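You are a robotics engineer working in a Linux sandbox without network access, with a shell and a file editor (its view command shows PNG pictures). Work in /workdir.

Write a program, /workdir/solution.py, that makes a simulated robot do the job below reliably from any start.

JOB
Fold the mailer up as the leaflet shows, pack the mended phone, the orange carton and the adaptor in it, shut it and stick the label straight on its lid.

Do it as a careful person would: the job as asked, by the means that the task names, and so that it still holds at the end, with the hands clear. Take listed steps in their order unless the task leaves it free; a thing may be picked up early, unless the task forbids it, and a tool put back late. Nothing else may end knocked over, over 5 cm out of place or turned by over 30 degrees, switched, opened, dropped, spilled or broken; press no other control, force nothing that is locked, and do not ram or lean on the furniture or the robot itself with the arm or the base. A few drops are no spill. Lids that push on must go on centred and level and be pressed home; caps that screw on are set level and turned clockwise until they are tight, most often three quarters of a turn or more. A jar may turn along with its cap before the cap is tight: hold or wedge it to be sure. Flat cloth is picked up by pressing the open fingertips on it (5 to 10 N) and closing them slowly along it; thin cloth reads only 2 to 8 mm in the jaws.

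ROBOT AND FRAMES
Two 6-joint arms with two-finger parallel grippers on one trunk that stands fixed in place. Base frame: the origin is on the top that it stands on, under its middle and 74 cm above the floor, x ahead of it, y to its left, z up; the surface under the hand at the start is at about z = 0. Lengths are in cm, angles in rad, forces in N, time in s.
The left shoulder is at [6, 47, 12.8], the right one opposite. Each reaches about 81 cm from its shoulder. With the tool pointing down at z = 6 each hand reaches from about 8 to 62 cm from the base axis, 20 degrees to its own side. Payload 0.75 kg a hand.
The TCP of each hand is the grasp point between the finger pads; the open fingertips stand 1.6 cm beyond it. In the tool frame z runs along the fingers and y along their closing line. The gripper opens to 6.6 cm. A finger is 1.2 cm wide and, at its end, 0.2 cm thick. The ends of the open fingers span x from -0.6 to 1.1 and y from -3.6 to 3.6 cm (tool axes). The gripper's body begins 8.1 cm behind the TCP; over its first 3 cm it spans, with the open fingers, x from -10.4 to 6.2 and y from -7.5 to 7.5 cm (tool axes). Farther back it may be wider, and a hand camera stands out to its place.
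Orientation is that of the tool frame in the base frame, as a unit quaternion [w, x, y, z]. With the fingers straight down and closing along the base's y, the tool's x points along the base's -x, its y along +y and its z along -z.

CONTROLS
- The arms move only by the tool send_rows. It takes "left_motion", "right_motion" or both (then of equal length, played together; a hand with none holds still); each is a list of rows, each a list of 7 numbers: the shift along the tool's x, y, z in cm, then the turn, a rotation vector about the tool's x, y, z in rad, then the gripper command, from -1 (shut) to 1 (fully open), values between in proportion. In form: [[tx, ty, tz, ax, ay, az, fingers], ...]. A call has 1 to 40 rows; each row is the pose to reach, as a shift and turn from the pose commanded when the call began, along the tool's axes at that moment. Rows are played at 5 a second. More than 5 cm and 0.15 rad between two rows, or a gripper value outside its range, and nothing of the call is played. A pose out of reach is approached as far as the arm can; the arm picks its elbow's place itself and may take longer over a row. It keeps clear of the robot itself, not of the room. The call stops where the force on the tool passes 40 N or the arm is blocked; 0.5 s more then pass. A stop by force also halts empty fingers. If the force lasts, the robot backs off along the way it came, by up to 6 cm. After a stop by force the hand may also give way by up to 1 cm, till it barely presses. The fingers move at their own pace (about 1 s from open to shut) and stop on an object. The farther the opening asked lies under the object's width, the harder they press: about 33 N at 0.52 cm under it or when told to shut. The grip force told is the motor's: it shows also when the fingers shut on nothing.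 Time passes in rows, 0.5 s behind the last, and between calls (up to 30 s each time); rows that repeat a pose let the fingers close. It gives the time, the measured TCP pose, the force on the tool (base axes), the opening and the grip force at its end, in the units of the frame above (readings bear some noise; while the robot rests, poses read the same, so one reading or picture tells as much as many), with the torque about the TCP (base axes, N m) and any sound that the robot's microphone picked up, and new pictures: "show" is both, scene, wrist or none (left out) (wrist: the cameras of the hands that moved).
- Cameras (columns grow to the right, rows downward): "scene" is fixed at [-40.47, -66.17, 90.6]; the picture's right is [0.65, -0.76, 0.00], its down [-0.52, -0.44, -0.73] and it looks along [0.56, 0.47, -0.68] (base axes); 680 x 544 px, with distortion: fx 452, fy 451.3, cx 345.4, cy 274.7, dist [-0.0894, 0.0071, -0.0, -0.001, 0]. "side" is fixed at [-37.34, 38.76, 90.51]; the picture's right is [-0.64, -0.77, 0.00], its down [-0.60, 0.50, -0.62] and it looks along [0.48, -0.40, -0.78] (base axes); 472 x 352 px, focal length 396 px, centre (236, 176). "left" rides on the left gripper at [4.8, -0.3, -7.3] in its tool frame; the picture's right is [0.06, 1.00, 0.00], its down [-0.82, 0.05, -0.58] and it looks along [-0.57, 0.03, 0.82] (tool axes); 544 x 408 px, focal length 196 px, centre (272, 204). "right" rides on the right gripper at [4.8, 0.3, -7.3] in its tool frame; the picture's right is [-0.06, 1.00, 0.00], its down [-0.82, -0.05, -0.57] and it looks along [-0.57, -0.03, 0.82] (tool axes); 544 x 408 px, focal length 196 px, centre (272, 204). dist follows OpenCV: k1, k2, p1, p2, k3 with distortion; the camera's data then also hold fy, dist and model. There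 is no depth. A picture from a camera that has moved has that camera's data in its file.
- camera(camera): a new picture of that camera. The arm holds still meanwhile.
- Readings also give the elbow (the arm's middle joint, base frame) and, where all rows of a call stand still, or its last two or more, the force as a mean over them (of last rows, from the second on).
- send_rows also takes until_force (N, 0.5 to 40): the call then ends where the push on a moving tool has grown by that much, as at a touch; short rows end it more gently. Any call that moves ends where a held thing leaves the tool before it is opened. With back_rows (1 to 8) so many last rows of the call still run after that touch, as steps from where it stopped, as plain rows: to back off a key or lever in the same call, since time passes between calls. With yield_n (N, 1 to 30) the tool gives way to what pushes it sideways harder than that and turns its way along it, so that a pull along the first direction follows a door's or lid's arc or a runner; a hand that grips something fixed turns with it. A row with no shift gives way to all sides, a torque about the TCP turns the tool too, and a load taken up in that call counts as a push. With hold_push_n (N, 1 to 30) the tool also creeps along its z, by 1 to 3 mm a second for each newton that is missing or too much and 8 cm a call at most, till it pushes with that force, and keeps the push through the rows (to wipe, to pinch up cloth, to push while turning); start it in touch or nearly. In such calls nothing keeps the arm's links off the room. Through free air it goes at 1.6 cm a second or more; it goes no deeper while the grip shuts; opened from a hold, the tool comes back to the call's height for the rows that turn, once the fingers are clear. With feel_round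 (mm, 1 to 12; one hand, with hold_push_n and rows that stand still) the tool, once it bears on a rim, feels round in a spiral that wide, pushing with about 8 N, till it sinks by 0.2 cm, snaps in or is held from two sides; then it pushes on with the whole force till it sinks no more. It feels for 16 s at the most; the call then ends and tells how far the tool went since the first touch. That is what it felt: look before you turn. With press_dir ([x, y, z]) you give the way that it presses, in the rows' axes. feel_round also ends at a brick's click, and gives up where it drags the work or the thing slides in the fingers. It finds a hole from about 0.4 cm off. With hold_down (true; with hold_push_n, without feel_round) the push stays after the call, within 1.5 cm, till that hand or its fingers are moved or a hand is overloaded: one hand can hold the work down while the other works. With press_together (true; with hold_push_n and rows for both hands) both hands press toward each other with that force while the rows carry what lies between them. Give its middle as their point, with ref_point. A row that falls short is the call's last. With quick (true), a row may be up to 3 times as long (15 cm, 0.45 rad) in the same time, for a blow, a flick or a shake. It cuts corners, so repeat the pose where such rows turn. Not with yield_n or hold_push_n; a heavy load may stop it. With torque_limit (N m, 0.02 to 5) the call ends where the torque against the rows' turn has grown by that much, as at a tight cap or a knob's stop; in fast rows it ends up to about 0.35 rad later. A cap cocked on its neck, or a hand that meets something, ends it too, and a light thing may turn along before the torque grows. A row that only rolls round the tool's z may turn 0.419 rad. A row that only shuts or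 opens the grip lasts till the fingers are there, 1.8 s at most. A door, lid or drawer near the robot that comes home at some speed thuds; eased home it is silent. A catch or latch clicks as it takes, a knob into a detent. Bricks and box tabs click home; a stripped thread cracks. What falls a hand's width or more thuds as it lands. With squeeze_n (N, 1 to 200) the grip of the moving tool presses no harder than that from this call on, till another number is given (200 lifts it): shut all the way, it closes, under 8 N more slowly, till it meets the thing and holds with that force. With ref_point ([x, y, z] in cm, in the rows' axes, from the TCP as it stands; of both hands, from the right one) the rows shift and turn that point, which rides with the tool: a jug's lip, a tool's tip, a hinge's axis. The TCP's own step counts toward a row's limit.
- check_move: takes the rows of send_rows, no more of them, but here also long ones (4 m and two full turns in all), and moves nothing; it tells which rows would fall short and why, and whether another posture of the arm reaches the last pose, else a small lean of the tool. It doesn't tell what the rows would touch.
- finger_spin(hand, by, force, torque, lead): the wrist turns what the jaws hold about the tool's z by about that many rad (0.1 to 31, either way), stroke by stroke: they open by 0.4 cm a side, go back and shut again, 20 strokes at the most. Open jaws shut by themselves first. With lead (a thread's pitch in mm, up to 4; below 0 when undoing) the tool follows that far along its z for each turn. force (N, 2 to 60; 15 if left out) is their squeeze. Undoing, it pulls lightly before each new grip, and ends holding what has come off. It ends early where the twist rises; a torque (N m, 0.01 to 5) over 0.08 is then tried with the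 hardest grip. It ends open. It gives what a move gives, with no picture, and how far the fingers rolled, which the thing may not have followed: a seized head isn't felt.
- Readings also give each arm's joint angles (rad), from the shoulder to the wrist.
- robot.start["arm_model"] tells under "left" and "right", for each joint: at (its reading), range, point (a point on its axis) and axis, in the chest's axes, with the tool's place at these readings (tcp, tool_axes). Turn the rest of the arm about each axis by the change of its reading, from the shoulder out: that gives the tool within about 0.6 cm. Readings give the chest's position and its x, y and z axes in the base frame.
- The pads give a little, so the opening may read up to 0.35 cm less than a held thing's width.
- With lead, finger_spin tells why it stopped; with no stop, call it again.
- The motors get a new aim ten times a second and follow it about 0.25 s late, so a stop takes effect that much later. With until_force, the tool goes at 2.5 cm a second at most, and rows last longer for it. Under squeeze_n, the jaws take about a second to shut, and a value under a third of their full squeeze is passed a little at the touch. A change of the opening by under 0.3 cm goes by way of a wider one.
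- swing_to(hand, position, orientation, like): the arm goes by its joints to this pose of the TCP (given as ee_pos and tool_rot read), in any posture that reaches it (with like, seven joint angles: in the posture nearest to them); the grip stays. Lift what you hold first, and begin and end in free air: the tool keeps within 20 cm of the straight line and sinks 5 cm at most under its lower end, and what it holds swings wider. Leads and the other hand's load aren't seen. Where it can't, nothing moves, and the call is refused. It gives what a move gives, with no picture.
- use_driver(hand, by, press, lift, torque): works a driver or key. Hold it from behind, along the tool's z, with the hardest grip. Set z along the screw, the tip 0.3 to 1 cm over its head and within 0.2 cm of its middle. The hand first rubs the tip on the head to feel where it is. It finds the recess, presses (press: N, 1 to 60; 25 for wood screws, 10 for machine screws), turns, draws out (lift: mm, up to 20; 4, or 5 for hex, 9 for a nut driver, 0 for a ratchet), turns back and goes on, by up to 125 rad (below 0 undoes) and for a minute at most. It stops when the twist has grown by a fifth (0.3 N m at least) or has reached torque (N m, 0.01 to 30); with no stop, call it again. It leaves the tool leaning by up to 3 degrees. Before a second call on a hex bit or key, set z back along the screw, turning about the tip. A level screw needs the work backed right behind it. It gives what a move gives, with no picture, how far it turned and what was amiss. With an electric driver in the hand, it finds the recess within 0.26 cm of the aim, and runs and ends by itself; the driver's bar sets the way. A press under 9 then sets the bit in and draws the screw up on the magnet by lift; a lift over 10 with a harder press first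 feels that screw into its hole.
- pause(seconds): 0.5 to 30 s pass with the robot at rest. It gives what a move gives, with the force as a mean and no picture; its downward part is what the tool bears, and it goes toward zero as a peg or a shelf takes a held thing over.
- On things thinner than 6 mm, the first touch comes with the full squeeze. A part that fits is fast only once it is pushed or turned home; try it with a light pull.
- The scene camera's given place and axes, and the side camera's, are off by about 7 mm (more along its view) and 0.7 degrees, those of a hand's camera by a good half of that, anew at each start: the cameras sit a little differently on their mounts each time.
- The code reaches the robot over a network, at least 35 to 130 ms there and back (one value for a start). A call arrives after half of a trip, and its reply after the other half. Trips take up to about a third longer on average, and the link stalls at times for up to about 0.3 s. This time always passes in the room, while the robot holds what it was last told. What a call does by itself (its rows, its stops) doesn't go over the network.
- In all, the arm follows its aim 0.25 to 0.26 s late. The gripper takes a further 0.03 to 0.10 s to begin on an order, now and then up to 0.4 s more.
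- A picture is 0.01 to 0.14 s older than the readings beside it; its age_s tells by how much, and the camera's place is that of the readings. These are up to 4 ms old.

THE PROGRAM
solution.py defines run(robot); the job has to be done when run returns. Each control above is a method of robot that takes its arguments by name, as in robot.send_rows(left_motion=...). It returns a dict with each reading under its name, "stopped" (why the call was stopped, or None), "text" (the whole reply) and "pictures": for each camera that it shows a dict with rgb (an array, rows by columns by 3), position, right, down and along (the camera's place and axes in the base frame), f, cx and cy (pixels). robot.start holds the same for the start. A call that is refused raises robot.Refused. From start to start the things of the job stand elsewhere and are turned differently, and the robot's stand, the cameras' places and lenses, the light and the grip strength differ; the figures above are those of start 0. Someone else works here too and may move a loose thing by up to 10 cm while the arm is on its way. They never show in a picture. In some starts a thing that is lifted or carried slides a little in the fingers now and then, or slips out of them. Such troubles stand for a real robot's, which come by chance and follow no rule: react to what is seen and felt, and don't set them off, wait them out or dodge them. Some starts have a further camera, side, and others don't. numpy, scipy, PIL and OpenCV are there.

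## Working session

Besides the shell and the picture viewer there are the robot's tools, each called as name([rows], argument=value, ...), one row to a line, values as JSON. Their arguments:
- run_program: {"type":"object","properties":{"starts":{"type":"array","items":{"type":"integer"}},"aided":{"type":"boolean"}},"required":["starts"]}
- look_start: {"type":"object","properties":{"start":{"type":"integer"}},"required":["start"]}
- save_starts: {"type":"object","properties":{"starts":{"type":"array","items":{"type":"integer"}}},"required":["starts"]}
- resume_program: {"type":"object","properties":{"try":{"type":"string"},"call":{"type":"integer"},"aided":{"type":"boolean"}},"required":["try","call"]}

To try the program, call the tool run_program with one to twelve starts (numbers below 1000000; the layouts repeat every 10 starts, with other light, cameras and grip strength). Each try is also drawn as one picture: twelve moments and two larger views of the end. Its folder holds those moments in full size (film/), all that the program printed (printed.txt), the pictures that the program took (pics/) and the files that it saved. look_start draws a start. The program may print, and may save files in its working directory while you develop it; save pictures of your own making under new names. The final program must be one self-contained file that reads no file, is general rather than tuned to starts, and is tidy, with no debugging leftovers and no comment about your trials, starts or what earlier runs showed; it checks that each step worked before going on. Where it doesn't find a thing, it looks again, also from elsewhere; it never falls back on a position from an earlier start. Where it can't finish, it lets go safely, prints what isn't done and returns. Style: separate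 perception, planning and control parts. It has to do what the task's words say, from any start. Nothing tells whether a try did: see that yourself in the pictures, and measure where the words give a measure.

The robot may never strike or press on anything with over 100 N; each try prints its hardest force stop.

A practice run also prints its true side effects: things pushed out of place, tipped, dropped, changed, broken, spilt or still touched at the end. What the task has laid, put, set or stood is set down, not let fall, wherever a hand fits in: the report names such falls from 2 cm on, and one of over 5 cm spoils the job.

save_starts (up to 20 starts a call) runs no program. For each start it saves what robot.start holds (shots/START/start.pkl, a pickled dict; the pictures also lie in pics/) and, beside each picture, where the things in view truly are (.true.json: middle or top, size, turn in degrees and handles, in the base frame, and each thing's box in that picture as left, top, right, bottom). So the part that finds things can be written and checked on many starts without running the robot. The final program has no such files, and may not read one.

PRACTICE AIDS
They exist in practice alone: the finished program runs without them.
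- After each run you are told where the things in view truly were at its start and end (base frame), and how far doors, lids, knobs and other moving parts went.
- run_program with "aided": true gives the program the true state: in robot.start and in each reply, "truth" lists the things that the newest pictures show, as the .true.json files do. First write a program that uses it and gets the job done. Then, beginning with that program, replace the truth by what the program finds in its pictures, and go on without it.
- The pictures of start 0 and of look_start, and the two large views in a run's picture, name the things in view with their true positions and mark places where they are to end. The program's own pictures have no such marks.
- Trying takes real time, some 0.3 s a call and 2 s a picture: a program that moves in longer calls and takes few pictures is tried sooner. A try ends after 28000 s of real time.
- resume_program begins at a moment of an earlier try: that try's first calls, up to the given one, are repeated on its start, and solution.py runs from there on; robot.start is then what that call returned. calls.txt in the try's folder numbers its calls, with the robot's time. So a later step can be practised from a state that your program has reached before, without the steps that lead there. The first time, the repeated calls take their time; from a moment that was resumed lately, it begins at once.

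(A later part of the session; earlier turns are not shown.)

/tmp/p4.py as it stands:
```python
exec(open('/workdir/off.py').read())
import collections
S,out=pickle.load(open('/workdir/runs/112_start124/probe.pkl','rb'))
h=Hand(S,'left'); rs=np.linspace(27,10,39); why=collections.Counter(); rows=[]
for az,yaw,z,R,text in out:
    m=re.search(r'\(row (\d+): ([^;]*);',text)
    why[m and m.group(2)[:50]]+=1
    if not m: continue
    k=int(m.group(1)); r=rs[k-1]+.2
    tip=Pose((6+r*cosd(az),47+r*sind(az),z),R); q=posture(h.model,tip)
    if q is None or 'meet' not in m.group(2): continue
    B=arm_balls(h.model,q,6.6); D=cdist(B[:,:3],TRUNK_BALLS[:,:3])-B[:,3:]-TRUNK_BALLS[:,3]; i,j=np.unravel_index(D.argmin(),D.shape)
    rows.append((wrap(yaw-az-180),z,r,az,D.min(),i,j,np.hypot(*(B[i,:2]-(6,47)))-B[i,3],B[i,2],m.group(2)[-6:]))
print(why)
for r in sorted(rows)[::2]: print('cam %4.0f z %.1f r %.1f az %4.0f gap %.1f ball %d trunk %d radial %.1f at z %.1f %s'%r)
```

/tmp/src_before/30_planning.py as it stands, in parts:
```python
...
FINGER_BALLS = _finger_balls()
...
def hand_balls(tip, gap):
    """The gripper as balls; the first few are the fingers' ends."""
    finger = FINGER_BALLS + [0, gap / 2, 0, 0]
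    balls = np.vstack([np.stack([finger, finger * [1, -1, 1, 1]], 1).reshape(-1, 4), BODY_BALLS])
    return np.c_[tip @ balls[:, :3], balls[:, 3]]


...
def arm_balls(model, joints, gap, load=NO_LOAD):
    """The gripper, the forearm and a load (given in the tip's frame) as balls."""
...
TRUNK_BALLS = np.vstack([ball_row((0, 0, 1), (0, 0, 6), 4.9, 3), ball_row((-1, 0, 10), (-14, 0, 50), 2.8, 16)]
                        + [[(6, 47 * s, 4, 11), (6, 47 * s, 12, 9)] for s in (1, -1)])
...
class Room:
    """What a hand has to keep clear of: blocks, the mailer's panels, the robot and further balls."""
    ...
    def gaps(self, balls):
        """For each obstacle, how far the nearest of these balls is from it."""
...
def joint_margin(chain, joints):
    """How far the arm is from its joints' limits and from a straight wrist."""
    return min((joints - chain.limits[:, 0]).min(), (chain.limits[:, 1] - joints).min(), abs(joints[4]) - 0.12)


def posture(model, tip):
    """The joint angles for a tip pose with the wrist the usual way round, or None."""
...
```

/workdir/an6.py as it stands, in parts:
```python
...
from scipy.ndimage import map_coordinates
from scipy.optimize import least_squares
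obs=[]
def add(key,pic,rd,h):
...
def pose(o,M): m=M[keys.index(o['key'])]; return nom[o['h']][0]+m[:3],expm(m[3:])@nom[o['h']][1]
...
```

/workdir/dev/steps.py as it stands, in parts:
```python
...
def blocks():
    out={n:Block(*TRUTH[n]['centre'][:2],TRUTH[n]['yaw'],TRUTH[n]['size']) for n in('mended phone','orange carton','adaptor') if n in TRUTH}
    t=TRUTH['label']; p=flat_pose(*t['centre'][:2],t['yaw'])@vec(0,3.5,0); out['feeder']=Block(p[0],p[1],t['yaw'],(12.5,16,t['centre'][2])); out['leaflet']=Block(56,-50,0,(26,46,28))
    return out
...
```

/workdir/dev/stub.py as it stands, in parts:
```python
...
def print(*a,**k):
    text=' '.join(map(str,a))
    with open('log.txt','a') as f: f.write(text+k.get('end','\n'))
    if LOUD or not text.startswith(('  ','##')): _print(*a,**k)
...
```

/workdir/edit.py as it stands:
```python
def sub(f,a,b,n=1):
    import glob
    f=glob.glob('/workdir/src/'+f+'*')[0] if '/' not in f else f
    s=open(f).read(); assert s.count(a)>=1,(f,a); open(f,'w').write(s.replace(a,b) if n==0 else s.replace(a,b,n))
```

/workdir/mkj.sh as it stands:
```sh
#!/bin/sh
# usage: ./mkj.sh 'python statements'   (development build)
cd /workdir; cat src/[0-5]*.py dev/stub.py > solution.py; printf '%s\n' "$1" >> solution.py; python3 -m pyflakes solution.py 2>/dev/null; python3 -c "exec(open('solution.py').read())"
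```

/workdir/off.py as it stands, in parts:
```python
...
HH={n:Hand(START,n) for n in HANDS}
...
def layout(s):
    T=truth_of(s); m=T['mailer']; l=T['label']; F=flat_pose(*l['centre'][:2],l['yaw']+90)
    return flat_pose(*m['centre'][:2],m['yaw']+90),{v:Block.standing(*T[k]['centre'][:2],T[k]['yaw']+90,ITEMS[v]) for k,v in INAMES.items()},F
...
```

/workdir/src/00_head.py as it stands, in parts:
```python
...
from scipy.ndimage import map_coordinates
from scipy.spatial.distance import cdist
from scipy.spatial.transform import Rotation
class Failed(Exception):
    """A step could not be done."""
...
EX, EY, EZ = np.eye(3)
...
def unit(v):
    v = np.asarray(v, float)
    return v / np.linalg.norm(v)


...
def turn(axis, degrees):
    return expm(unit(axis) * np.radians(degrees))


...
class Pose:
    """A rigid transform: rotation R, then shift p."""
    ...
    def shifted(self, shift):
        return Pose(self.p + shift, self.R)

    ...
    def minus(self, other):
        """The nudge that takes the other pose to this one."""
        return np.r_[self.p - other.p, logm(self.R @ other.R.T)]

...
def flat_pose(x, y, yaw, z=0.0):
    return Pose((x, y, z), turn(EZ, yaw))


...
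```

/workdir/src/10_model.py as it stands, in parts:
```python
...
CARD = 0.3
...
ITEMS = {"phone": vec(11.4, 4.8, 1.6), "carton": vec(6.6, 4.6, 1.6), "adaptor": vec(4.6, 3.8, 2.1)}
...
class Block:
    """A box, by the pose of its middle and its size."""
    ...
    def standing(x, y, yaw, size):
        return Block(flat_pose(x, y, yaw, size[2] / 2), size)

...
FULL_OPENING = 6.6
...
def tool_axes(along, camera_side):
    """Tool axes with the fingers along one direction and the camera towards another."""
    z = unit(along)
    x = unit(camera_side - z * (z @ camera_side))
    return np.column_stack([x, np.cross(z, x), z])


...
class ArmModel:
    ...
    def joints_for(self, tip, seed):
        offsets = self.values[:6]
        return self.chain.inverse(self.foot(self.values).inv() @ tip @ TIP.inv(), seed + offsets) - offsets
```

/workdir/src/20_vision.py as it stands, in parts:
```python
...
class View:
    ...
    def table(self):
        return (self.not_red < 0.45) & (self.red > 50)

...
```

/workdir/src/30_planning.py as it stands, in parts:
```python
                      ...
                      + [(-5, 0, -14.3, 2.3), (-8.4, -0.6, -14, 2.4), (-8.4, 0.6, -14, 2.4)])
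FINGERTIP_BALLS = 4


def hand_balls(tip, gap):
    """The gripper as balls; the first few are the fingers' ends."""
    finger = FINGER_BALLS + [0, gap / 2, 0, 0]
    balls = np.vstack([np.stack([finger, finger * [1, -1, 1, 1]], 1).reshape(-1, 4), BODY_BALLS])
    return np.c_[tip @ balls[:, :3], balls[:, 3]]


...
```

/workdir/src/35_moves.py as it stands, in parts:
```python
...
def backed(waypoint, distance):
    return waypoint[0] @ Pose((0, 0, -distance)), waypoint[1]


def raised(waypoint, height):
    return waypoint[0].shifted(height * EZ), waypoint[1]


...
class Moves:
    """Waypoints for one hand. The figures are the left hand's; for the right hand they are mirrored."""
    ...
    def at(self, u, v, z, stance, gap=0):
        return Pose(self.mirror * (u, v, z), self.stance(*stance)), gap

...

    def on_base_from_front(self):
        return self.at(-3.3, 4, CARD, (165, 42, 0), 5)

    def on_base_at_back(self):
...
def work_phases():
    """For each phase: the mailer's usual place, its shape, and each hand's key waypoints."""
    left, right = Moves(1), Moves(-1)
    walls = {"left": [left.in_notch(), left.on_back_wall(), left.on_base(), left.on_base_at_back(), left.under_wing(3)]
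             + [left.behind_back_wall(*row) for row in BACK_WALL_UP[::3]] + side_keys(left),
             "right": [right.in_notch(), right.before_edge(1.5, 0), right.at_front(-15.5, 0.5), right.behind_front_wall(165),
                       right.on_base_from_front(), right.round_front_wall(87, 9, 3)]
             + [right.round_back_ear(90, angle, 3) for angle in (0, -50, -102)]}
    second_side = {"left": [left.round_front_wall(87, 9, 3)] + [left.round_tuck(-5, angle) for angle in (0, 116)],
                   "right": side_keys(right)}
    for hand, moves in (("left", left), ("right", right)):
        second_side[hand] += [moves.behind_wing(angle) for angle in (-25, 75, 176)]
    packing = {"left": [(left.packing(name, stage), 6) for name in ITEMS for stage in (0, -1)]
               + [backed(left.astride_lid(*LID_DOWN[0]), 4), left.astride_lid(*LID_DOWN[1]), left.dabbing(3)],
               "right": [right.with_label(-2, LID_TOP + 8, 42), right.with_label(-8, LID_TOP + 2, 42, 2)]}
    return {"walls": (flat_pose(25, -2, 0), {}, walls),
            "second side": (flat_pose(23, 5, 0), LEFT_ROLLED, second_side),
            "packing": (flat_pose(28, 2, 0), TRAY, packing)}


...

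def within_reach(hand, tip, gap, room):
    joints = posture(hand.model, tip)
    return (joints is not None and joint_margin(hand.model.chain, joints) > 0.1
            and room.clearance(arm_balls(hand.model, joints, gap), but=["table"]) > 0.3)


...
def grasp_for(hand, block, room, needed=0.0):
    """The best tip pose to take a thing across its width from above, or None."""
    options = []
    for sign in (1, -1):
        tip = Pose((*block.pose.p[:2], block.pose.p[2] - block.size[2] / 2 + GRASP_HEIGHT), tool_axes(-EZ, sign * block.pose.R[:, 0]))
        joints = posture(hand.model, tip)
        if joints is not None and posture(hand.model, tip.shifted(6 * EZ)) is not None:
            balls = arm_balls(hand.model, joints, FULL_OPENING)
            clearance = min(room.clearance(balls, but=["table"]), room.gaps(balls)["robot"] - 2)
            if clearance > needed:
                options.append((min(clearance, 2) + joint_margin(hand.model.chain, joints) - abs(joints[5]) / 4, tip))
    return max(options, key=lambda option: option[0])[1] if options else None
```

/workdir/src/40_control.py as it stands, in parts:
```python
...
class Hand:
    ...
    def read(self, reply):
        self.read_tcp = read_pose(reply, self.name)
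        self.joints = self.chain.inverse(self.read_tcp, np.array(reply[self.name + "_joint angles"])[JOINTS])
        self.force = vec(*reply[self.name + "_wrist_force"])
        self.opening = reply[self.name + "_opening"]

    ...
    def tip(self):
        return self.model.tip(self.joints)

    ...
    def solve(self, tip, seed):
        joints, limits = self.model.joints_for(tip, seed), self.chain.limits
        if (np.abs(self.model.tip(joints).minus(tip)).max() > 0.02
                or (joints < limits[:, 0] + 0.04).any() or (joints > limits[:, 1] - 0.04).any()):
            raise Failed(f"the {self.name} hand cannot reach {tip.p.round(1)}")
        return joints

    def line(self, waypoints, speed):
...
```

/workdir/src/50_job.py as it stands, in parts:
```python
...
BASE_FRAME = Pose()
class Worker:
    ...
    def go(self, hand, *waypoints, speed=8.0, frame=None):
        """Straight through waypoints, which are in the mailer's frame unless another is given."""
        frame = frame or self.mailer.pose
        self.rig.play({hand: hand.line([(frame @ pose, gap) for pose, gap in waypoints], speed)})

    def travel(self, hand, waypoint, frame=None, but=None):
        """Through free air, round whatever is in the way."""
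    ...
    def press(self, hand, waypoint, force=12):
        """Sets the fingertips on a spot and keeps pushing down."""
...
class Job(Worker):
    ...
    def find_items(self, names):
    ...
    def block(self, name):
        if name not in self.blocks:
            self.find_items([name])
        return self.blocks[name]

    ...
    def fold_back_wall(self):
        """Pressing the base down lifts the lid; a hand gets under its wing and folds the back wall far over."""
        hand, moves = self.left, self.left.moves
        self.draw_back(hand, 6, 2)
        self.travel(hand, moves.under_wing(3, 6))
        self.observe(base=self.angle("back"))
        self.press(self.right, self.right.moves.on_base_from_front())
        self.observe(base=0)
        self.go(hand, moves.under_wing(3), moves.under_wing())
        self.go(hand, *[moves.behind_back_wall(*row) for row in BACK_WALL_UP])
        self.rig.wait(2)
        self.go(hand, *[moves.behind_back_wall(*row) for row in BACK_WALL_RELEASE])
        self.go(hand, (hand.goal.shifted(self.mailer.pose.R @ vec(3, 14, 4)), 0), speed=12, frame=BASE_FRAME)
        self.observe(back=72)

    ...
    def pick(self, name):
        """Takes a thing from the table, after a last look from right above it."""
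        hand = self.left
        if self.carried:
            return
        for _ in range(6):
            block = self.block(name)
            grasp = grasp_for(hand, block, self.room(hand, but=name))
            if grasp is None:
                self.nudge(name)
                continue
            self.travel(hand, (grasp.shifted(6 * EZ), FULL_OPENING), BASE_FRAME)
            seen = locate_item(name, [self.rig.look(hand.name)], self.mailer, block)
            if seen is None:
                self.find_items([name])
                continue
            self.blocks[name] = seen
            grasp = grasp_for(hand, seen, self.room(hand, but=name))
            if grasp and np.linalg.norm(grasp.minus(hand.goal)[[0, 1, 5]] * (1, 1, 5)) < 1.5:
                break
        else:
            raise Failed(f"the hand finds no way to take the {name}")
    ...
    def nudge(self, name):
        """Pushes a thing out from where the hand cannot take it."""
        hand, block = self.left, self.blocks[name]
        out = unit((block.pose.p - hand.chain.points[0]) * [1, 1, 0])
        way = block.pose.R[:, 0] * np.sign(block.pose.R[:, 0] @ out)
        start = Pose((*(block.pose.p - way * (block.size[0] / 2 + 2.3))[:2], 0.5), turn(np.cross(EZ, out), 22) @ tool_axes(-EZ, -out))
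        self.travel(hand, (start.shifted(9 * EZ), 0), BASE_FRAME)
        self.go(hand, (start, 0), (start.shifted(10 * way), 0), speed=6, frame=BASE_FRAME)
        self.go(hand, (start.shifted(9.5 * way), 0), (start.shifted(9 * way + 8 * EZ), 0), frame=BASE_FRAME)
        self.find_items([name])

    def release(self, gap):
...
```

```bash
cd /workdir; python3 /tmp/p4.py | cut -c1-200; cat /tmp/p3.py; cat off.py
```

```text
Counter({"the arm would meet the robot's body": 160})
cam -119 z 2.5 r 17.4 az  -99 gap 1.2 ball 28 trunk 20 radial 10.1 at z 13.7 s body
cam -117 z 5.1 r 16.5 az  -43 gap 0.9 ball 28 trunk 20 radial 9.1 at z 16.3 s body
cam -103 z 6.1 r 16.0 az -101 gap 0.5 ball 28 trunk 20 radial 8.2 at z 17.3 s body
cam -100 z 2.7 r 17.4 az  -23 gap 0.7 ball 28 trunk 20 radial 9.5 at z 13.9 s body
cam  -99 z 2.9 r 17.4 az  -23 gap 0.7 ball 28 trunk 20 radial 9.5 at z 14.1 s body
cam  -97 z 2.9 r 17.4 az  -42 gap 0.7 ball 28 trunk 20 radial 9.5 at z 14.1 s body
cam  -90 z 6.1 r 15.6 az    3 gap 0.2 ball 28 trunk 20 radial 7.8 at z 17.3 s body
cam  -81 z 6.2 r 16.0 az -107 gap 0.5 ball 34 trunk 20 radial 8.1 at z 17.4 s body
cam  -74 z 6.8 r 15.6 az  -40 gap 0.4 ball 34 trunk 20 radial 7.6 at z 18.0 s body
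cam  -73 z 3.8 r 16.9 az  -41 gap 0.4 ball 34 trunk 20 radial 9.0 at z 15.0 s body
cam  -72 z 3.7 r 16.5 az    3 gap -0.0 ball 34 trunk 20 radial 8.5 at z 14.9 s body
cam  -66 z 1.1 r 16.9 az   -3 gap 0.1 ball 34 trunk 20 radial 9.1 at z 12.3 s body
cam  -65 z 4.5 r 16.0 az   -3 gap -0.1 ball 34 trunk 20 radial 8.3 at z 15.7 s body
cam  -61 z 4.1 r 16.5 az -101 gap 0.4 ball 34 trunk 20 radial 8.9 at z 15.3 s body
cam  -58 z 1.3 r 17.4 az  -53 gap 0.9 ball 34 trunk 20 radial 9.9 at z 12.5 s body
cam  -56 z 5.9 r 14.7 az    9 gap -0.3 ball 34 trunk 20 radial 7.4 at z 17.1 s body
cam  -55 z 6.1 r 14.7 az  -73 gap -0.1 ball 34 trunk 20 radial 7.5 at z 17.3 s body
cam  -49 z 5.4 r 15.6 az  -26 gap 0.7 ball 34 trunk 20 radial 8.7 at z 16.6 s body
cam  -48 z 4.8 r 15.6 az  -40 gap 0.6 ball 34 trunk 20 radial 8.8 at z 16.0 s body
cam  -44 z 1.5 r 16.0 az    9 gap 0.4 ball 21 trunk 19 radial 10.8 at z 7.9 s body
cam  -41 z 1.5 r 16.9 az  -26 gap 1.4 ball 21 trunk 19 radial 11.8 at z 7.9 s body
cam  -38 z 1.9 r 16.5 az   -2 gap 1.3 ball 21 trunk 19 radial 11.6 at z 8.3 s body
cam  -32 z 0.8 r 15.6 az -109 gap 0.5 ball 21 trunk 19 radial 11.1 at z 7.2 s body
cam  -29 z 3.2 r 14.7 az -103 gap 0.2 ball 41 trunk 20 radial 9.2 at z 12.9 s body
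cam  -28 z 7.0 r 13.3 az  -36 gap 0.0 ball 41 trunk 20 radial 7.9 at z 16.7 s body
cam  -27 z 0.7 r 15.1 az  -89 gap 0.3 ball 41 trunk 19 radial 9.5 at z 10.4 s body
cam  -22 z 0.3 r 14.7 az  -96 gap -0.5 ball 41 trunk 19 radial 8.9 at z 10.0 s body
cam  -20 z 5.9 r 13.3 az  -11 gap -0.9 ball 41 trunk 20 radial 7.4 at z 15.6 s body
cam  -19 z 0.5 r 14.2 az  -74 gap -0.9 ball 41 trunk 19 radial 8.2 at z 10.2 s body
cam  -18 z 0.6 r 13.8 az  -48 gap -1.3 ball 41 trunk 19 radial 7.8 at z 10.3 s body
cam  -15 z 4.2 r 13.3 az  -20 gap -1.6 ball 41 trunk 20 radial 7.2 at z 13.9 s body
cam  -11 z 2.9 r 13.3 az  -97 gap -1.9 ball 41 trunk 20 radial 7.1 at z 12.6 s body
cam   -9 z 2.2 r 12.4 az  -48 gap -2.9 ball 41 trunk 20 radial 6.1 at z 11.9 s body
cam   -6 z 6.1 r 12.0 az   -0 gap -2.4 ball 41 trunk 20 radial 5.6 at z 15.8 s body
cam   -5 z 1.9 r 13.8 az  -11 gap -1.6 ball 41 trunk 20 radial 7.4 at z 11.6 s body
cam   -1 z 1.4 r 12.9 az  -34 gap -2.5 ball 41 trunk 20 radial 6.5 at z 11.1 s body
cam    1 z 5.3 r 12.0 az    7 gap -2.8 ball 41 trunk 20 radial 5.6 at z 15.0 s body
cam    3 z 2.6 r 12.9 az   -4 gap -2.5 ball 41 trunk 20 radial 6.5 at z 12.3 s body
cam    6 z 2.4 r 12.4 az  -23 gap -2.9 ball 41 trunk 20 radial 6.1 at z 12.1 s body
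cam   12 z 1.6 r 12.9 az -101 gap -2.3 ball 41 trunk 20 radial 6.7 at z 11.3 s body
cam   15 z 2.2 r 13.8 az  -13 gap -1.4 ball 41 trunk 20 radial 7.6 at z 11.9 s body
cam   17 z 2.5 r 14.2 az  -67 gap -0.8 ball 41 trunk 20 radial 8.2 at z 12.2 s body
cam   19 z 3.9 r 12.4 az  -90 gap -2.4 ball 41 trunk 20 radial 6.5 at z 13.6 s body
cam   20 z 0.6 r 14.7 az   -2 gap -0.4 ball 41 trunk 19 radial 8.7 at z 10.3 s body
cam   21 z 5.2 r 12.9 az  -27 gap -1.5 ball 41 trunk 20 radial 7.0 at z 14.9 s body
cam   21 z 1.1 r 15.1 az  -59 gap 0.3 ball 41 trunk 19 radial 9.2 at z 10.8 s body
cam   22 z 2.4 r 15.1 az    7 gap 0.3 ball 41 trunk 20 radial 9.3 at z 12.1 s body
cam   25 z 6.7 r 13.3 az  -41 gap -0.3 ball 41 trunk 20 radial 7.7 at z 16.4 s body
cam   31 z 6.5 r 12.4 az  -97 gap -0.8 ball 41 trunk 20 radial 7.2 at z 16.2 s body
cam   33 z 5.6 r 13.3 az  -86 gap -0.3 ball 41 trunk 20 radial 8.2 at z 15.3 s body
cam   41 z 4.6 r 13.8 az  -95 gap -0.5 ball 39 trunk 20 radial 7.8 at z 15.8 s body
cam   44 z 5.8 r 15.1 az    2 gap 0.9 ball 39 trunk 20 radial 8.7 at z 17.0 s body
cam   47 z 5.0 r 14.2 az  -83 gap -0.5 ball 39 trunk 20 radial 7.7 at z 16.2 s body
cam   53 z 0.4 r 16.9 az -107 gap 0.5 ball 20 trunk 19 radial 11.2 at z 6.8 s body
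cam   55 z 3.9 r 16.5 az  -37 gap 0.7 ball 39 trunk 20 radial 9.2 at z 15.1 s body
cam   56 z 5.1 r 15.6 az  -60 gap 0.1 ball 39 trunk 20 radial 8.3 at z 16.3 s body
cam   62 z 4.9 r 15.1 az  -10 gap -0.6 ball 39 trunk 20 radial 7.5 at z 16.1 s body
cam   66 z 5.8 r 15.6 az -102 gap 0.1 ball 39 trunk 20 radial 7.8 at z 17.0 s body
cam   69 z 5.7 r 16.0 az  -25 gap 0.3 ball 39 trunk 20 radial 8.1 at z 16.9 s body
cam   75 z 4.8 r 15.6 az   -4 gap -0.6 ball 39 trunk 20 radial 7.6 at z 16.0 s body
cam   75 z 6.4 r 15.6 az -108 gap 0.2 ball 39 trunk 20 radial 7.6 at z 17.6 s body
cam   76 z 1.8 r 17.4 az  -49 gap 0.4 ball 39 trunk 20 radial 9.4 at z 13.0 s body
cam   76 z 4.5 r 16.0 az  -60 gap -0.3 ball 39 trunk 20 radial 8.1 at z 15.7 s body
cam   77 z 2.9 r 16.9 az   -8 gap 0.2 ball 39 trunk 20 radial 9.0 at z 14.1 s body
cam   78 z 4.9 r 16.0 az  -54 gap -0.1 ball 39 trunk 20 radial 8.1 at z 16.1 s body
cam   81 z 5.5 r 15.6 az    8 gap -0.2 ball 39 trunk 20 radial 7.6 at z 16.7 s body
cam   82 z 0.7 r 17.4 az -102 gap 0.4 ball 39 trunk 20 radial 9.4 at z 11.9 s body
cam   84 z 1.3 r 17.4 az  -39 gap 0.5 ball 39 trunk 20 radial 9.5 at z 12.5 s body
cam   87 z 4.1 r 16.5 az  -87 gap 0.2 ball 39 trunk 20 radial 8.7 at z 15.3 s body
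cam   90 z 0.7 r 16.5 az  -81 gap -0.3 ball 33 trunk 20 radial 8.7 at z 11.9 s body
cam   93 z 6.6 r 15.6 az  -52 gap 0.4 ball 33 trunk 20 radial 7.7 at z 17.8 s body
cam   96 z 0.9 r 17.4 az  -52 gap 0.5 ball 33 trunk 20 radial 9.5 at z 12.1 s body
cam   98 z 4.1 r 16.5 az  -63 gap 0.1 ball 33 trunk 20 radial 8.6 at z 15.3 s body
cam  100 z 1.2 r 17.4 az  -18 gap 0.5 ball 33 trunk 20 radial 9.5 at z 12.4 s body
cam  102 z 5.3 r 16.0 az    5 gap 0.2 ball 33 trunk 20 radial 8.2 at z 16.5 s body
cam  107 z 1.4 r 16.9 az  -87 gap 0.2 ball 33 trunk 20 radial 9.1 at z 12.6 s body
cam  111 z 5.7 r 15.6 az  -88 gap 0.1 ball 33 trunk 20 radial 7.9 at z 16.9 s body
cam  113 z 4.8 r 16.0 az  -87 gap 0.2 ball 33 trunk 20 radial 8.5 at z 16.0 s body
cam  114 z 5.5 r 16.0 az  -51 gap 0.6 ball 33 trunk 20 radial 8.5 at z 16.7 s body
cam  115 z 6.7 r 15.1 az   -6 gap 0.2 ball 16 trunk 20 radial 9.1 at z 13.1 s body
exec(open('/workdir/off.py').read())
ph=work_phases()
for s in range(10):
    P,items,F=layout(s); mid=F@vec(FEEDER_BEHIND_LABEL-OVERHANG/2,0,0)
    room=Room({'feeder':Block.standing(*mid[:2],F.yaw,FEEDER+(OVERHANG,0,0))}); t=time.time(); msg=''
    for n,p in ph.items():
        pl=choose_place(HH,p,room); B=swept_balls(pl,*p[1:])
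        jm=min(joint_margin(HH[h].chain,posture(HH[h].model,pl@w[0])) for h in p[2] for w in p[2][h])
        msg+=f' | {pl.p[:2]} {pl.yaw:.0f} {gp(room,B,2)} jm {jm:.2f}'
    leans=[next((l for l in (0,10,20) if within_reach(h,P@h.moves.in_notch(0,5,l)[0],0,room)),30) for h in HH.values()]
    print(s,msg,leans,f'{time.time()-t:.1f}s')
import glob,pickle,json,time
exec(''.join(open(f).read() for f in sorted(glob.glob('/workdir/src/[0-5]*.py'))))
np.set_printoptions(precision=2, suppress=True, linewidth=200)
START=pickle.load(open('/workdir/shots/2/start.pkl','rb'))
HH={n:Hand(START,n) for n in HANDS}
INAMES={'mended phone':'phone','orange carton':'carton','adaptor':'adaptor'}
def truth_of(s):
    T={}
    for k in (s%10,s%10+10):
        for f in glob.glob(f'/workdir/shots/{k}/pics/*.true.json'):
            for t in json.load(open(f))['things']: T.setdefault(t['name'],t)
    return T
def layout(s):
    T=truth_of(s); m=T['mailer']; l=T['label']; F=flat_pose(*l['centre'][:2],l['yaw']+90)
    return flat_pose(*m['centre'][:2],m['yaw']+90),{v:Block.standing(*T[k]['centre'][:2],T[k]['yaw']+90,ITEMS[v]) for k,v in INAMES.items()},F
def gp(room,balls,n=3,but=('table',)):
    g=room.gaps(balls); return ' '.join(f'{k} {g[k]:.1f}' for k in sorted((k for k in g if k not in but),key=g.get)[:n])
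```

```bash
cd /workdir; python3 /tmp/p3.py; cat > /tmp/p5.py <<'EOF'
exec(open('/workdir/offv.py').read())
R=Moves(-1); h=HH['right']; room=Room({})
for pl in (flat_pose(22.9,-.3,4),flat_pose(23.3,-.8,7),flat_pose(25,-2,0)):
    w=R.on_base_from_front()
    for nm,wp in (('on',w),('appr',backed(raised(w,5.3),1.8)),('appr2',raised(w,5.3)),('r',raised(w,2))):
        q=posture(h.model,pl@wp[0]); B=arm_balls(h.model,q,wp[1]); D=cdist(B[:,:3],TRUNK_BALLS[:,:3])-B[:,3:]-TRUNK_BALLS[:,3]; i,j=np.unravel_index(D.argmin(),D.shape)
        print(pl.p,nm,round(D.min(),1),i,len(B),B[i],j)
    re_=R.round_back_ear
    for wp in (re_(90,-102),re_(90,-60,3),backed(re_(88,-60,3),4.5),backed(re_(88,-30,3),6),backed(re_(88,0,3),8)):
        q=h.model.joints_for(pl@wp[0],posture(h.model,pl@re_(90,-50)[0])); print('   ',(pl@wp[0]).p,q,round(joint_margin(h.chain,q),2))
print(h.chain.limits)
EOF
python3 /tmp/p5.py; grep -n "call 18[5-9]\|^18[5-9]" runs/113_start124/calls.txt | cut -c1-200
```

```text
0  | [24. -4.] 0 leaflet 1.8 robot 2.8 jm 0.29 | [23.  5.] 0 robot 3.7 leaflet 4.1 jm 0.35 | [28.  2.] 0 robot 3.6 board 4.9 jm 0.46 [0, 0] 0.3s
1  | [24. -4.] 0 leaflet 1.8 robot 2.8 jm 0.29 | [23.  5.] 0 robot 3.7 leaflet 4.1 jm 0.35 | [28.  2.] 0 robot 3.6 board 4.9 jm 0.46 [0, 0] 0.3s
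2  | [24. -4.] 0 leaflet 1.8 robot 2.8 jm 0.29 | [23.  5.] 0 robot 3.7 leaflet 4.1 jm 0.35 | [28.  2.] 0 robot 3.6 board 4.9 jm 0.46 [0, 0] 0.3s
3  | [24. -4.] 0 leaflet 1.8 robot 2.8 jm 0.29 | [23.  5.] 0 robot 3.7 leaflet 4.1 jm 0.35 | [28.  2.] 0 robot 3.6 board 4.9 jm 0.46 [0, 0] 0.3s
4  | [23. -1.] 5 tape 0.9 feeder 1.3 jm 0.14 | [23.  7.] 0 feeder 1.2 robot 3.3 jm 0.33 | [28.  2.] 0 robot 3.6 board 4.9 jm 0.46 [0, 0] 7.4s
5  | [25. -3.] 0 feeder 1.4 leaflet 1.9 jm 0.23 | [24.  9.] 0 feeder 1.4 robot 3.1 jm 0.33 | [28.  2.] 0 robot 3.6 board 4.9 jm 0.46 [0, 0] 4.0s
6  | [24. -4.] 0 leaflet 1.8 robot 2.8 jm 0.29 | [23.  5.] 0 robot 3.7 leaflet 4.1 jm 0.35 | [28.  2.] 0 robot 3.6 board 4.9 jm 0.46 [0, 0] 0.3s
7  | [24. -4.] 0 leaflet 1.8 robot 2.8 jm 0.29 | [23.  5.] 0 feeder 2.0 robot 3.7 jm 0.35 | [28.  2.] 0 robot 3.6 board 4.9 jm 0.46 [0, 0] 0.3s
8  | [24. -4.] 0 leaflet 1.8 robot 2.8 jm 0.29 | [23.  5.] 0 robot 3.7 leaflet 4.1 jm 0.35 | [28.  2.] 0 robot 3.6 board 4.9 jm 0.46 [0, 0] 0.3s
9  | [24. -4.] 0 leaflet 1.8 feeder 2.1 jm 0.29 | [23.  5.] 0 feeder 3.0 robot 3.7 jm 0.35 | [28.  2.] 0 robot 3.6 board 4.9 jm 0.46 [10, 0] 0.3s
[22.9 -0.3  0. ] on 0.4 47 57 [ 4.51 -6.21  5.55  2.4 ] 2
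[22.9 -0.3  0. ] appr 2.4 47 57 [ 3.37 -6.6  12.19  2.4 ] 2
[22.9 -0.3  0. ] appr2 1.8 47 57 [ 4.51 -6.21 10.85  2.4 ] 2
[22.9 -0.3  0. ] r 0.5 47 57 [ 4.51 -6.21  7.55  2.4 ] 2
    [33.19 -8.85  3.95] [ 0.8   1.    0.69  0.37  2.05 -2.55] 0.15
    [ 32.97 -11.42   3.95] [ 0.65  0.62  1.41  0.61  1.5  -2.21] 0.6
    [ 35.82 -12.68   7.2 ] [ 0.59  0.65  1.25  0.61  1.66 -2.17] 0.54
    [ 34.19 -16.01   8.41] [ 0.5   0.32  1.75  0.75  1.28 -1.96] 0.9
    [ 30.69 -18.54  10.07] [ 0.51 -0.04  2.18  0.86  0.89 -1.64] 0.77
[23.3 -0.8  0. ] on 2.0 47 57 [ 5.24 -7.66  5.55  2.4 ] 2
[23.3 -0.8  0. ] appr 3.7 47 57 [ 4.13 -8.11 12.19  2.4 ] 2
[23.3 -0.8  0. ] appr2 3.2 47 57 [ 5.24 -7.66 10.85  2.4 ] 2
[23.3 -0.8  0. ] r 2.1 47 57 [ 5.24 -7.66  7.55  2.4 ] 2
    [34.03 -8.8   3.95] [ 0.81  1.07  0.54  0.36  2.14 -2.57] 0.06
    [ 33.94 -11.38   3.95] [ 0.64  0.66  1.32  0.59  1.56 -2.23] 0.56
    [ 36.85 -12.48   7.2 ] [ 0.59  0.71  1.14  0.59  1.73 -2.19] 0.47
    [ 35.4  -15.9    8.41] [ 0.49  0.38  1.67  0.72  1.34 -1.98] 0.85
    [ 32.03 -18.61  10.07] [ 0.48  0.02  2.11  0.84  0.96 -1.69] 0.84
[25. -2.  0.] on 1.8 47 57 [ 6.24 -6.61  5.55  2.4 ] 2
[25. -2.  0.] appr 3.3 47 57 [ 5.08 -6.92 12.19  2.4 ] 2
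[25. -2.  0.] appr2 3.0 47 57 [ 6.24 -6.61 10.85  2.4 ] 2
[25. -2.  0.] r 1.9 47 57 [ 6.24 -6.61  7.55  2.4 ] 2
    [ 34.67 -11.25   3.95] [ 0.74  0.93  0.82  0.37  1.99 -2.56] 0.21
    [ 34.27 -13.8    3.95] [ 0.58  0.58  1.47  0.61  1.47 -2.22] 0.64
    [ 37.02 -15.25   7.2 ] [ 0.52  0.61  1.32  0.61  1.63 -2.19] 0.57
    [ 35.17 -18.46   8.41] [ 0.43  0.29  1.81  0.75  1.26 -1.97] 0.93
    [ 31.5  -20.74  10.07] [ 0.45 -0.07  2.22  0.86  0.89 -1.64] 0.77
[[-3.05  3.05]
 [-1.82  1.22]
 [ 0.03  3.11]
 [-3.05  3.05]
 [-1.83  2.2 ]
 [-3.05  3.05]]
185:185 258.7 s send_rows
186:186 259.6 s send_rows
187:187 260.6 s send_rows
188:188 261.4 s send_rows
189:189 262.4 s send_rows
```

```bash
cd /workdir; cat > /tmp/e4.py <<'EOF'
exec(open('/workdir/edit.py').read())
sub('35','''    def on_base_from_front(self):
        return self.at(-3.3, 4, CARD, (165, 42, 0), 5)
''','''    def on_base_from_front(self, aside):
        return self.at(-3.3, 4, CARD, (165 - aside, 42, -aside), 5)
''')
sub('35','right.on_base_from_front(), ','right.on_base_from_front(15), ')
sub('50','''        self.press(self.right, self.right.moves.on_base_from_front())
''','''        self.press(self.right, clearest(map(self.right.moves.on_base_from_front, (0, 8, 16, 24)), self.mailer.pose))
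''')
sub('35','''def within_reach(hand, tip, gap, room):''','''def clearest(waypoints, frame):
    """The first of these waypoints that is well clear of the robot's own body, or else the clearest."""
    return max(waypoints, key=lambda waypoint: min(Room({}).gaps(hand_balls(frame @ waypoint[0], waypoint[1]))["robot"], 2.5))


def within_reach(hand, tip, gap, room):''')
sub('40','''        joints, limits = self.model.joints_for(tip, seed), self.chain.limits
        if (np.abs(self.model.tip(joints).minus(tip)).max() > 0.02
                or (joints < limits[:, 0] + 0.04).any() or (joints > limits[:, 1] - 0.04).any()):
            raise Failed(f"the {self.name} hand cannot reach {tip.p.round(1)}")
        return joints
''','''        """Joint angles for a tip pose. At the end of a joint's range the tool may lean a little."""
        def error(joints):
            return self.model.tip(joints).minus(tip) * [1, 1, 1, 2, 2, 2]

        joints, (low, high) = self.model.joints_for(tip, seed), self.chain.limits.T + [[0.05], [-0.05]]
        if np.linalg.norm(error(np.clip(joints, low, high))) > 0.02:
            joints = least_squares(error, np.clip(seed, low, high), bounds=(low, high)).x
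        if np.linalg.norm(error(joints)) > 0.25:
            raise Failed(f"the {self.name} hand cannot reach {tip.p.round(1)}")
        return joints
''')
sub('00','''from scipy.spatial.distance''','''from scipy.optimize import least_squares
from scipy.spatial.distance''')
sub('35','''            balls = arm_balls(hand.model, joints, FULL_OPENING)
            clearance = min(room.clearance(balls, but=["table"]), room.gaps(balls)["robot"] - 2)
            if clearance > needed:
                options.append((min(clearance, 2) + joint_margin(hand.model.chain, joints) - abs(joints[5]) / 4, tip))
    return max(options, key=lambda option: option[0])[1] if options else None
''','''            clearance = room_for_hand(hand, joints, FULL_OPENING, room)
            if clearance > needed:
                options.append((min(clearance, 2) + joint_margin(hand.model.chain, joints) - abs(joints[5]) / 4, tip))
    return max(options, key=lambda option: option[0])[1] if options else None


def room_for_hand(hand, joints, gap, room):
    """How clear a hand that points down is of all but the table. The robot keeps it well away from its shoulder."""
    balls = arm_balls(hand.model, joints, gap)
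    body = np.delete(balls, CAMERA_BALLS, axis=0)
    return min(room.clearance(balls, but=["table", "robot"]), room.gaps(body)["robot"] - 1.8)


def push_for(hand, block, room):
    """The shut fingers' start and shift that push a thing to where it can be taken, or None."""
    out = unit((block.pose.p - hand.chain.points[0]) * [1, 1, 0])
    for distance, axis, sign, lean in product((4, 6, 8, 11), (0, 1), (1, -1), (10, 25)):
        way = sign * block.pose.R[:, axis]
        start = Pose((*(block.pose.p - way * (block.size[axis] / 2 + 2.3))[:2], 0.5), turn(np.cross(EZ, out), lean) @ tool_axes(-EZ, -out))
        shift, moved = (distance + 1.8) * way, [Block(block.pose.shifted(k * way), block.size) for k in range(2, distance + 1)]
        postures = [posture(hand.model, start.shifted(d)) for d in (9 * EZ, 0 * EZ, shift)]
        if (all(joints is not None and room_for_hand(hand, joints, 0, room) > 0 for joints in postures)
                and all(room.clearance(each.balls(), but=["table"]) > 0 for each in moved) and grasp_for(hand, moved[-1], room, 1.0)):
            return start, shift
    return None
''')
sub('30','''FINGERTIP_BALLS = 4
''','''CAMERA_BALLS = 2 * len(FINGER_BALLS) + np.array([12, 13])
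''')
sub('30','''"""The gripper as balls; the first few are the fingers' ends."""''','''"""The gripper as balls."""''')
sub('50','''        hand, block = self.left, self.blocks[name]
        out = unit((block.pose.p - hand.chain.points[0]) * [1, 1, 0])
        way = block.pose.R[:, 0] * np.sign(block.pose.R[:, 0] @ out)
        start = Pose((*(block.pose.p - way * (block.size[0] / 2 + 2.3))[:2], 0.5), turn(np.cross(EZ, out), 22) @ tool_axes(-EZ, -out))
        self.travel(hand, (start.shifted(9 * EZ), 0), BASE_FRAME)
        self.go(hand, (start, 0), (start.shifted(10 * way), 0), speed=6, frame=BASE_FRAME)
        self.go(hand, (start.shifted(9.5 * way), 0), (start.shifted(9 * way + 8 * EZ), 0), frame=BASE_FRAME)
        self.find_items([name])
''','''        hand = self.left
        push = push_for(hand, self.blocks[name], self.room(hand, but=name))
        if push is None:
            self.find_items([name])
            raise Failed(f"there is no room to get at the {name}")
        start, shift = push
        self.travel(hand, (start.shifted(9 * EZ), 0), BASE_FRAME)
        self.go(hand, (start.shifted(3 * EZ), 0), frame=BASE_FRAME)
        self.go(hand, (start, 0), (start.shifted(shift), 0), speed=4, frame=BASE_FRAME)
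        self.go(hand, *[(start.shifted(shift - unit(shift) + height * EZ), 0) for height in (0, 8)], frame=BASE_FRAME)
        self.find_items([name])
''')
EOF
python3 /tmp/e4.py; grep -n FINGERTIP src/*.py; ./mkj.sh ""; python3 /tmp/p3.py; cat > /tmp/p6.py <<'EOF'
exec(open('/workdir/off.py').read())
h=HH['left']; print(hand_balls(Pose(),0)[CAMERA_BALLS])
for s in range(10):
    P,items,F=layout(s); msg=''
    for n,b in items.items():
        room=Room({k:v for k,v in items.items() if k!=n}); g=grasp_for(h,b,room); t=time.time()
        msg+=f' | {n} {b.pose.p[:2]} {b.pose.yaw:.0f} '+(f'{room_for_hand(h,posture(h.model,g),6.6,room):.1f}' if g else f'PUSH {(lambda p:p and p[1])(push_for(h,b,room))} {time.time()-t:.1f}s')
    print(s,msg)
rng=np.random.default_rng(0); n=bad=push=0
for k in range(400):
    name=list(ITEMS)[k%3]; b=Block.standing(rng.uniform(0,40),rng.uniform(10,48),rng.uniform(-90,90),ITEMS[name]); room=Room({})
    if room.clearance(b.balls(),but=['table'])<-1: continue
    n+=1
    if not grasp_for(h,b,room):
        push+=1
        if not push_for(h,b,room): bad+=1; print(name,b.pose.p,round(b.pose.yaw),round(np.hypot(*(b.pose.p[:2]-(6,47))),1),round(room.clearance(b.balls(),but=['table']),1))
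print(n,push,bad)
EOF
python3 /tmp/p6.py
```

```text
0  | [25. -3.] 0 leaflet 1.9 tape 2.0 jm 0.23 | [23.  5.] 0 robot 3.7 leaflet 4.1 jm 0.35 | [28.  2.] 0 robot 3.6 board 4.9 jm 0.46 [0, 0] 0.3s
1  | [25. -3.] 0 leaflet 1.9 tape 2.0 jm 0.23 | [23.  5.] 0 robot 3.7 leaflet 4.1 jm 0.35 | [28.  2.] 0 robot 3.6 board 4.9 jm 0.46 [0, 0] 0.3s
2  | [25. -3.] 0 leaflet 1.9 tape 2.0 jm 0.23 | [23.  5.] 0 robot 3.7 leaflet 4.1 jm 0.35 | [28.  2.] 0 robot 3.6 board 4.9 jm 0.46 [0, 0] 0.3s
3  | [25. -3.] 0 leaflet 1.9 tape 2.0 jm 0.23 | [23.  5.] 0 robot 3.7 leaflet 4.1 jm 0.35 | [28.  2.] 0 robot 3.6 board 4.9 jm 0.46 [0, 0] 0.3s
4  | [22. -1.] 5 feeder 1.4 tape 1.7 jm 0.19 | [23.  7.] 0 feeder 1.2 robot 3.3 jm 0.33 | [28.  2.] 0 robot 3.6 board 4.9 jm 0.46 [0, 0] 0.5s
5  | [25. -3.] 0 feeder 1.4 leaflet 1.9 jm 0.23 | [24.  9.] 0 feeder 1.4 robot 3.1 jm 0.33 | [28.  2.] 0 robot 3.6 board 4.9 jm 0.46 [0, 0] 0.3s
6  | [25. -3.] 0 leaflet 1.9 tape 2.0 jm 0.23 | [23.  5.] 0 robot 3.7 leaflet 4.1 jm 0.35 | [28.  2.] 0 robot 3.6 board 4.9 jm 0.46 [0, 0] 0.3s
7  | [25. -3.] 0 leaflet 1.9 tape 2.0 jm 0.23 | [23.  5.] 0 feeder 2.0 robot 3.7 jm 0.35 | [28.  2.] 0 robot 3.6 board 4.9 jm 0.46 [0, 0] 0.3s
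8  | [25. -3.] 0 leaflet 1.9 tape 2.0 jm 0.23 | [23.  5.] 0 robot 3.7 leaflet 4.1 jm 0.35 | [28.  2.] 0 robot 3.6 board 4.9 jm 0.46 [0, 0] 0.3s
9  | [25. -3.] 0 leaflet 1.9 tape 2.0 jm 0.23 | [23.  5.] 0 feeder 3.0 robot 3.7 jm 0.35 | [28.  2.] 0 robot 3.6 board 4.9 jm 0.46 [10, 0] 0.3s
[[ 3.5  0.  -9.9  1.1]
 [ 5.2  0.  -9.7  1.2]]
0  | phone [ 5.2 25.9] -3 2.4 | carton [20.1 32.6] 3 2.1 | adaptor [17.3 22.6] -12 3.2
1  | phone [ 5.1 24.5] 0 3.6 | carton [21.1 25.7] -19 4.2 | adaptor [26.9 18.1] -10 3.0
2  | phone [ 6.2 21.9] -18 4.1 | carton [ 6.2 33.3] -20 PUSH None 0.2s | adaptor [27.7 23.9] -18 12.6
3  | phone [ 4.4 19.4] 28 7.7 | carton [26.3 31.7] -5 3.2 | adaptor [20. 24.] -20 2.1
4  | phone [ 5.6 23.2] 10 4.7 | carton [15.2 32.7] 42 PUSH None 0.2s | adaptor [33.2 15.6] 12 12.6
5  | phone [ 6.3 23.5] 21 4.4 | carton [23.7 32.3] -18 5.1 | adaptor [29.1 22.3] -23 4.4
6  | phone [ 2.7 24.6] -4 3.7 | carton [20.5 35.6] 42 PUSH [ 3.88 -4.31 -0.  ] 0.1s | adaptor [17.8 23.4] -14 4.1
7  | phone [ 5.5 20.3] 3 7.4 | carton [19.4 35.7] -28 2.0 | adaptor [18.6 23. ] 11 5.3
8  | phone [ 4.7 22.7] 25 5.4 | carton [19.8 30.6] 10 2.9 | adaptor [25.9 20.4] 3 4.4
9  | phone [ 6.5 25.7] 11 2.4 | carton [30.3 26.9] 7 7.2 | adaptor [19.7 19.6] -9 5.9
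phone [19.43 43.8   0.8 ] 78 13.8 0.6
adaptor [ 4.22 33.91  1.05] 77 13.2 0.0
phone [ 3.71 31.99  0.8 ] -54 15.2 -0.7
adaptor [19.38 44.16  1.05] -75 13.7 0.5
phone [ 6.08 32.42  0.8 ] 35 14.6 -0.6
adaptor [ 3.79 10.19  1.05] -32 36.9 3.7
adaptor [14.21 34.22  1.05] 32 15.2 2.4
carton [17.59 39.4   0.8 ] 0 13.9 -0.6
phone [ 5.72 10.52  0.8 ] -12 36.5 4.0
adaptor [ 3.39 32.11  1.05] 42 15.1 1.7
adaptor [18.9  44.03  1.05] -7 13.2 0.0
carton [15.1  36.92  0.8 ] -48 13.6 -0.5
carton [18.9  41.25  0.8 ] -59 14.1 -0.3
adaptor [17.15 41.81  1.05] -87 12.3 -0.9
phone [ 0.98 35.01  0.8 ] -16 13.0 -0.2
adaptor [15.1  37.09  1.05] 38 13.5 0.6
carton [13.69 34.9   0.8 ] 78 14.3 -0.0
adaptor [15.5  38.69  1.05] 34 12.6 -0.4
324 36 18
```

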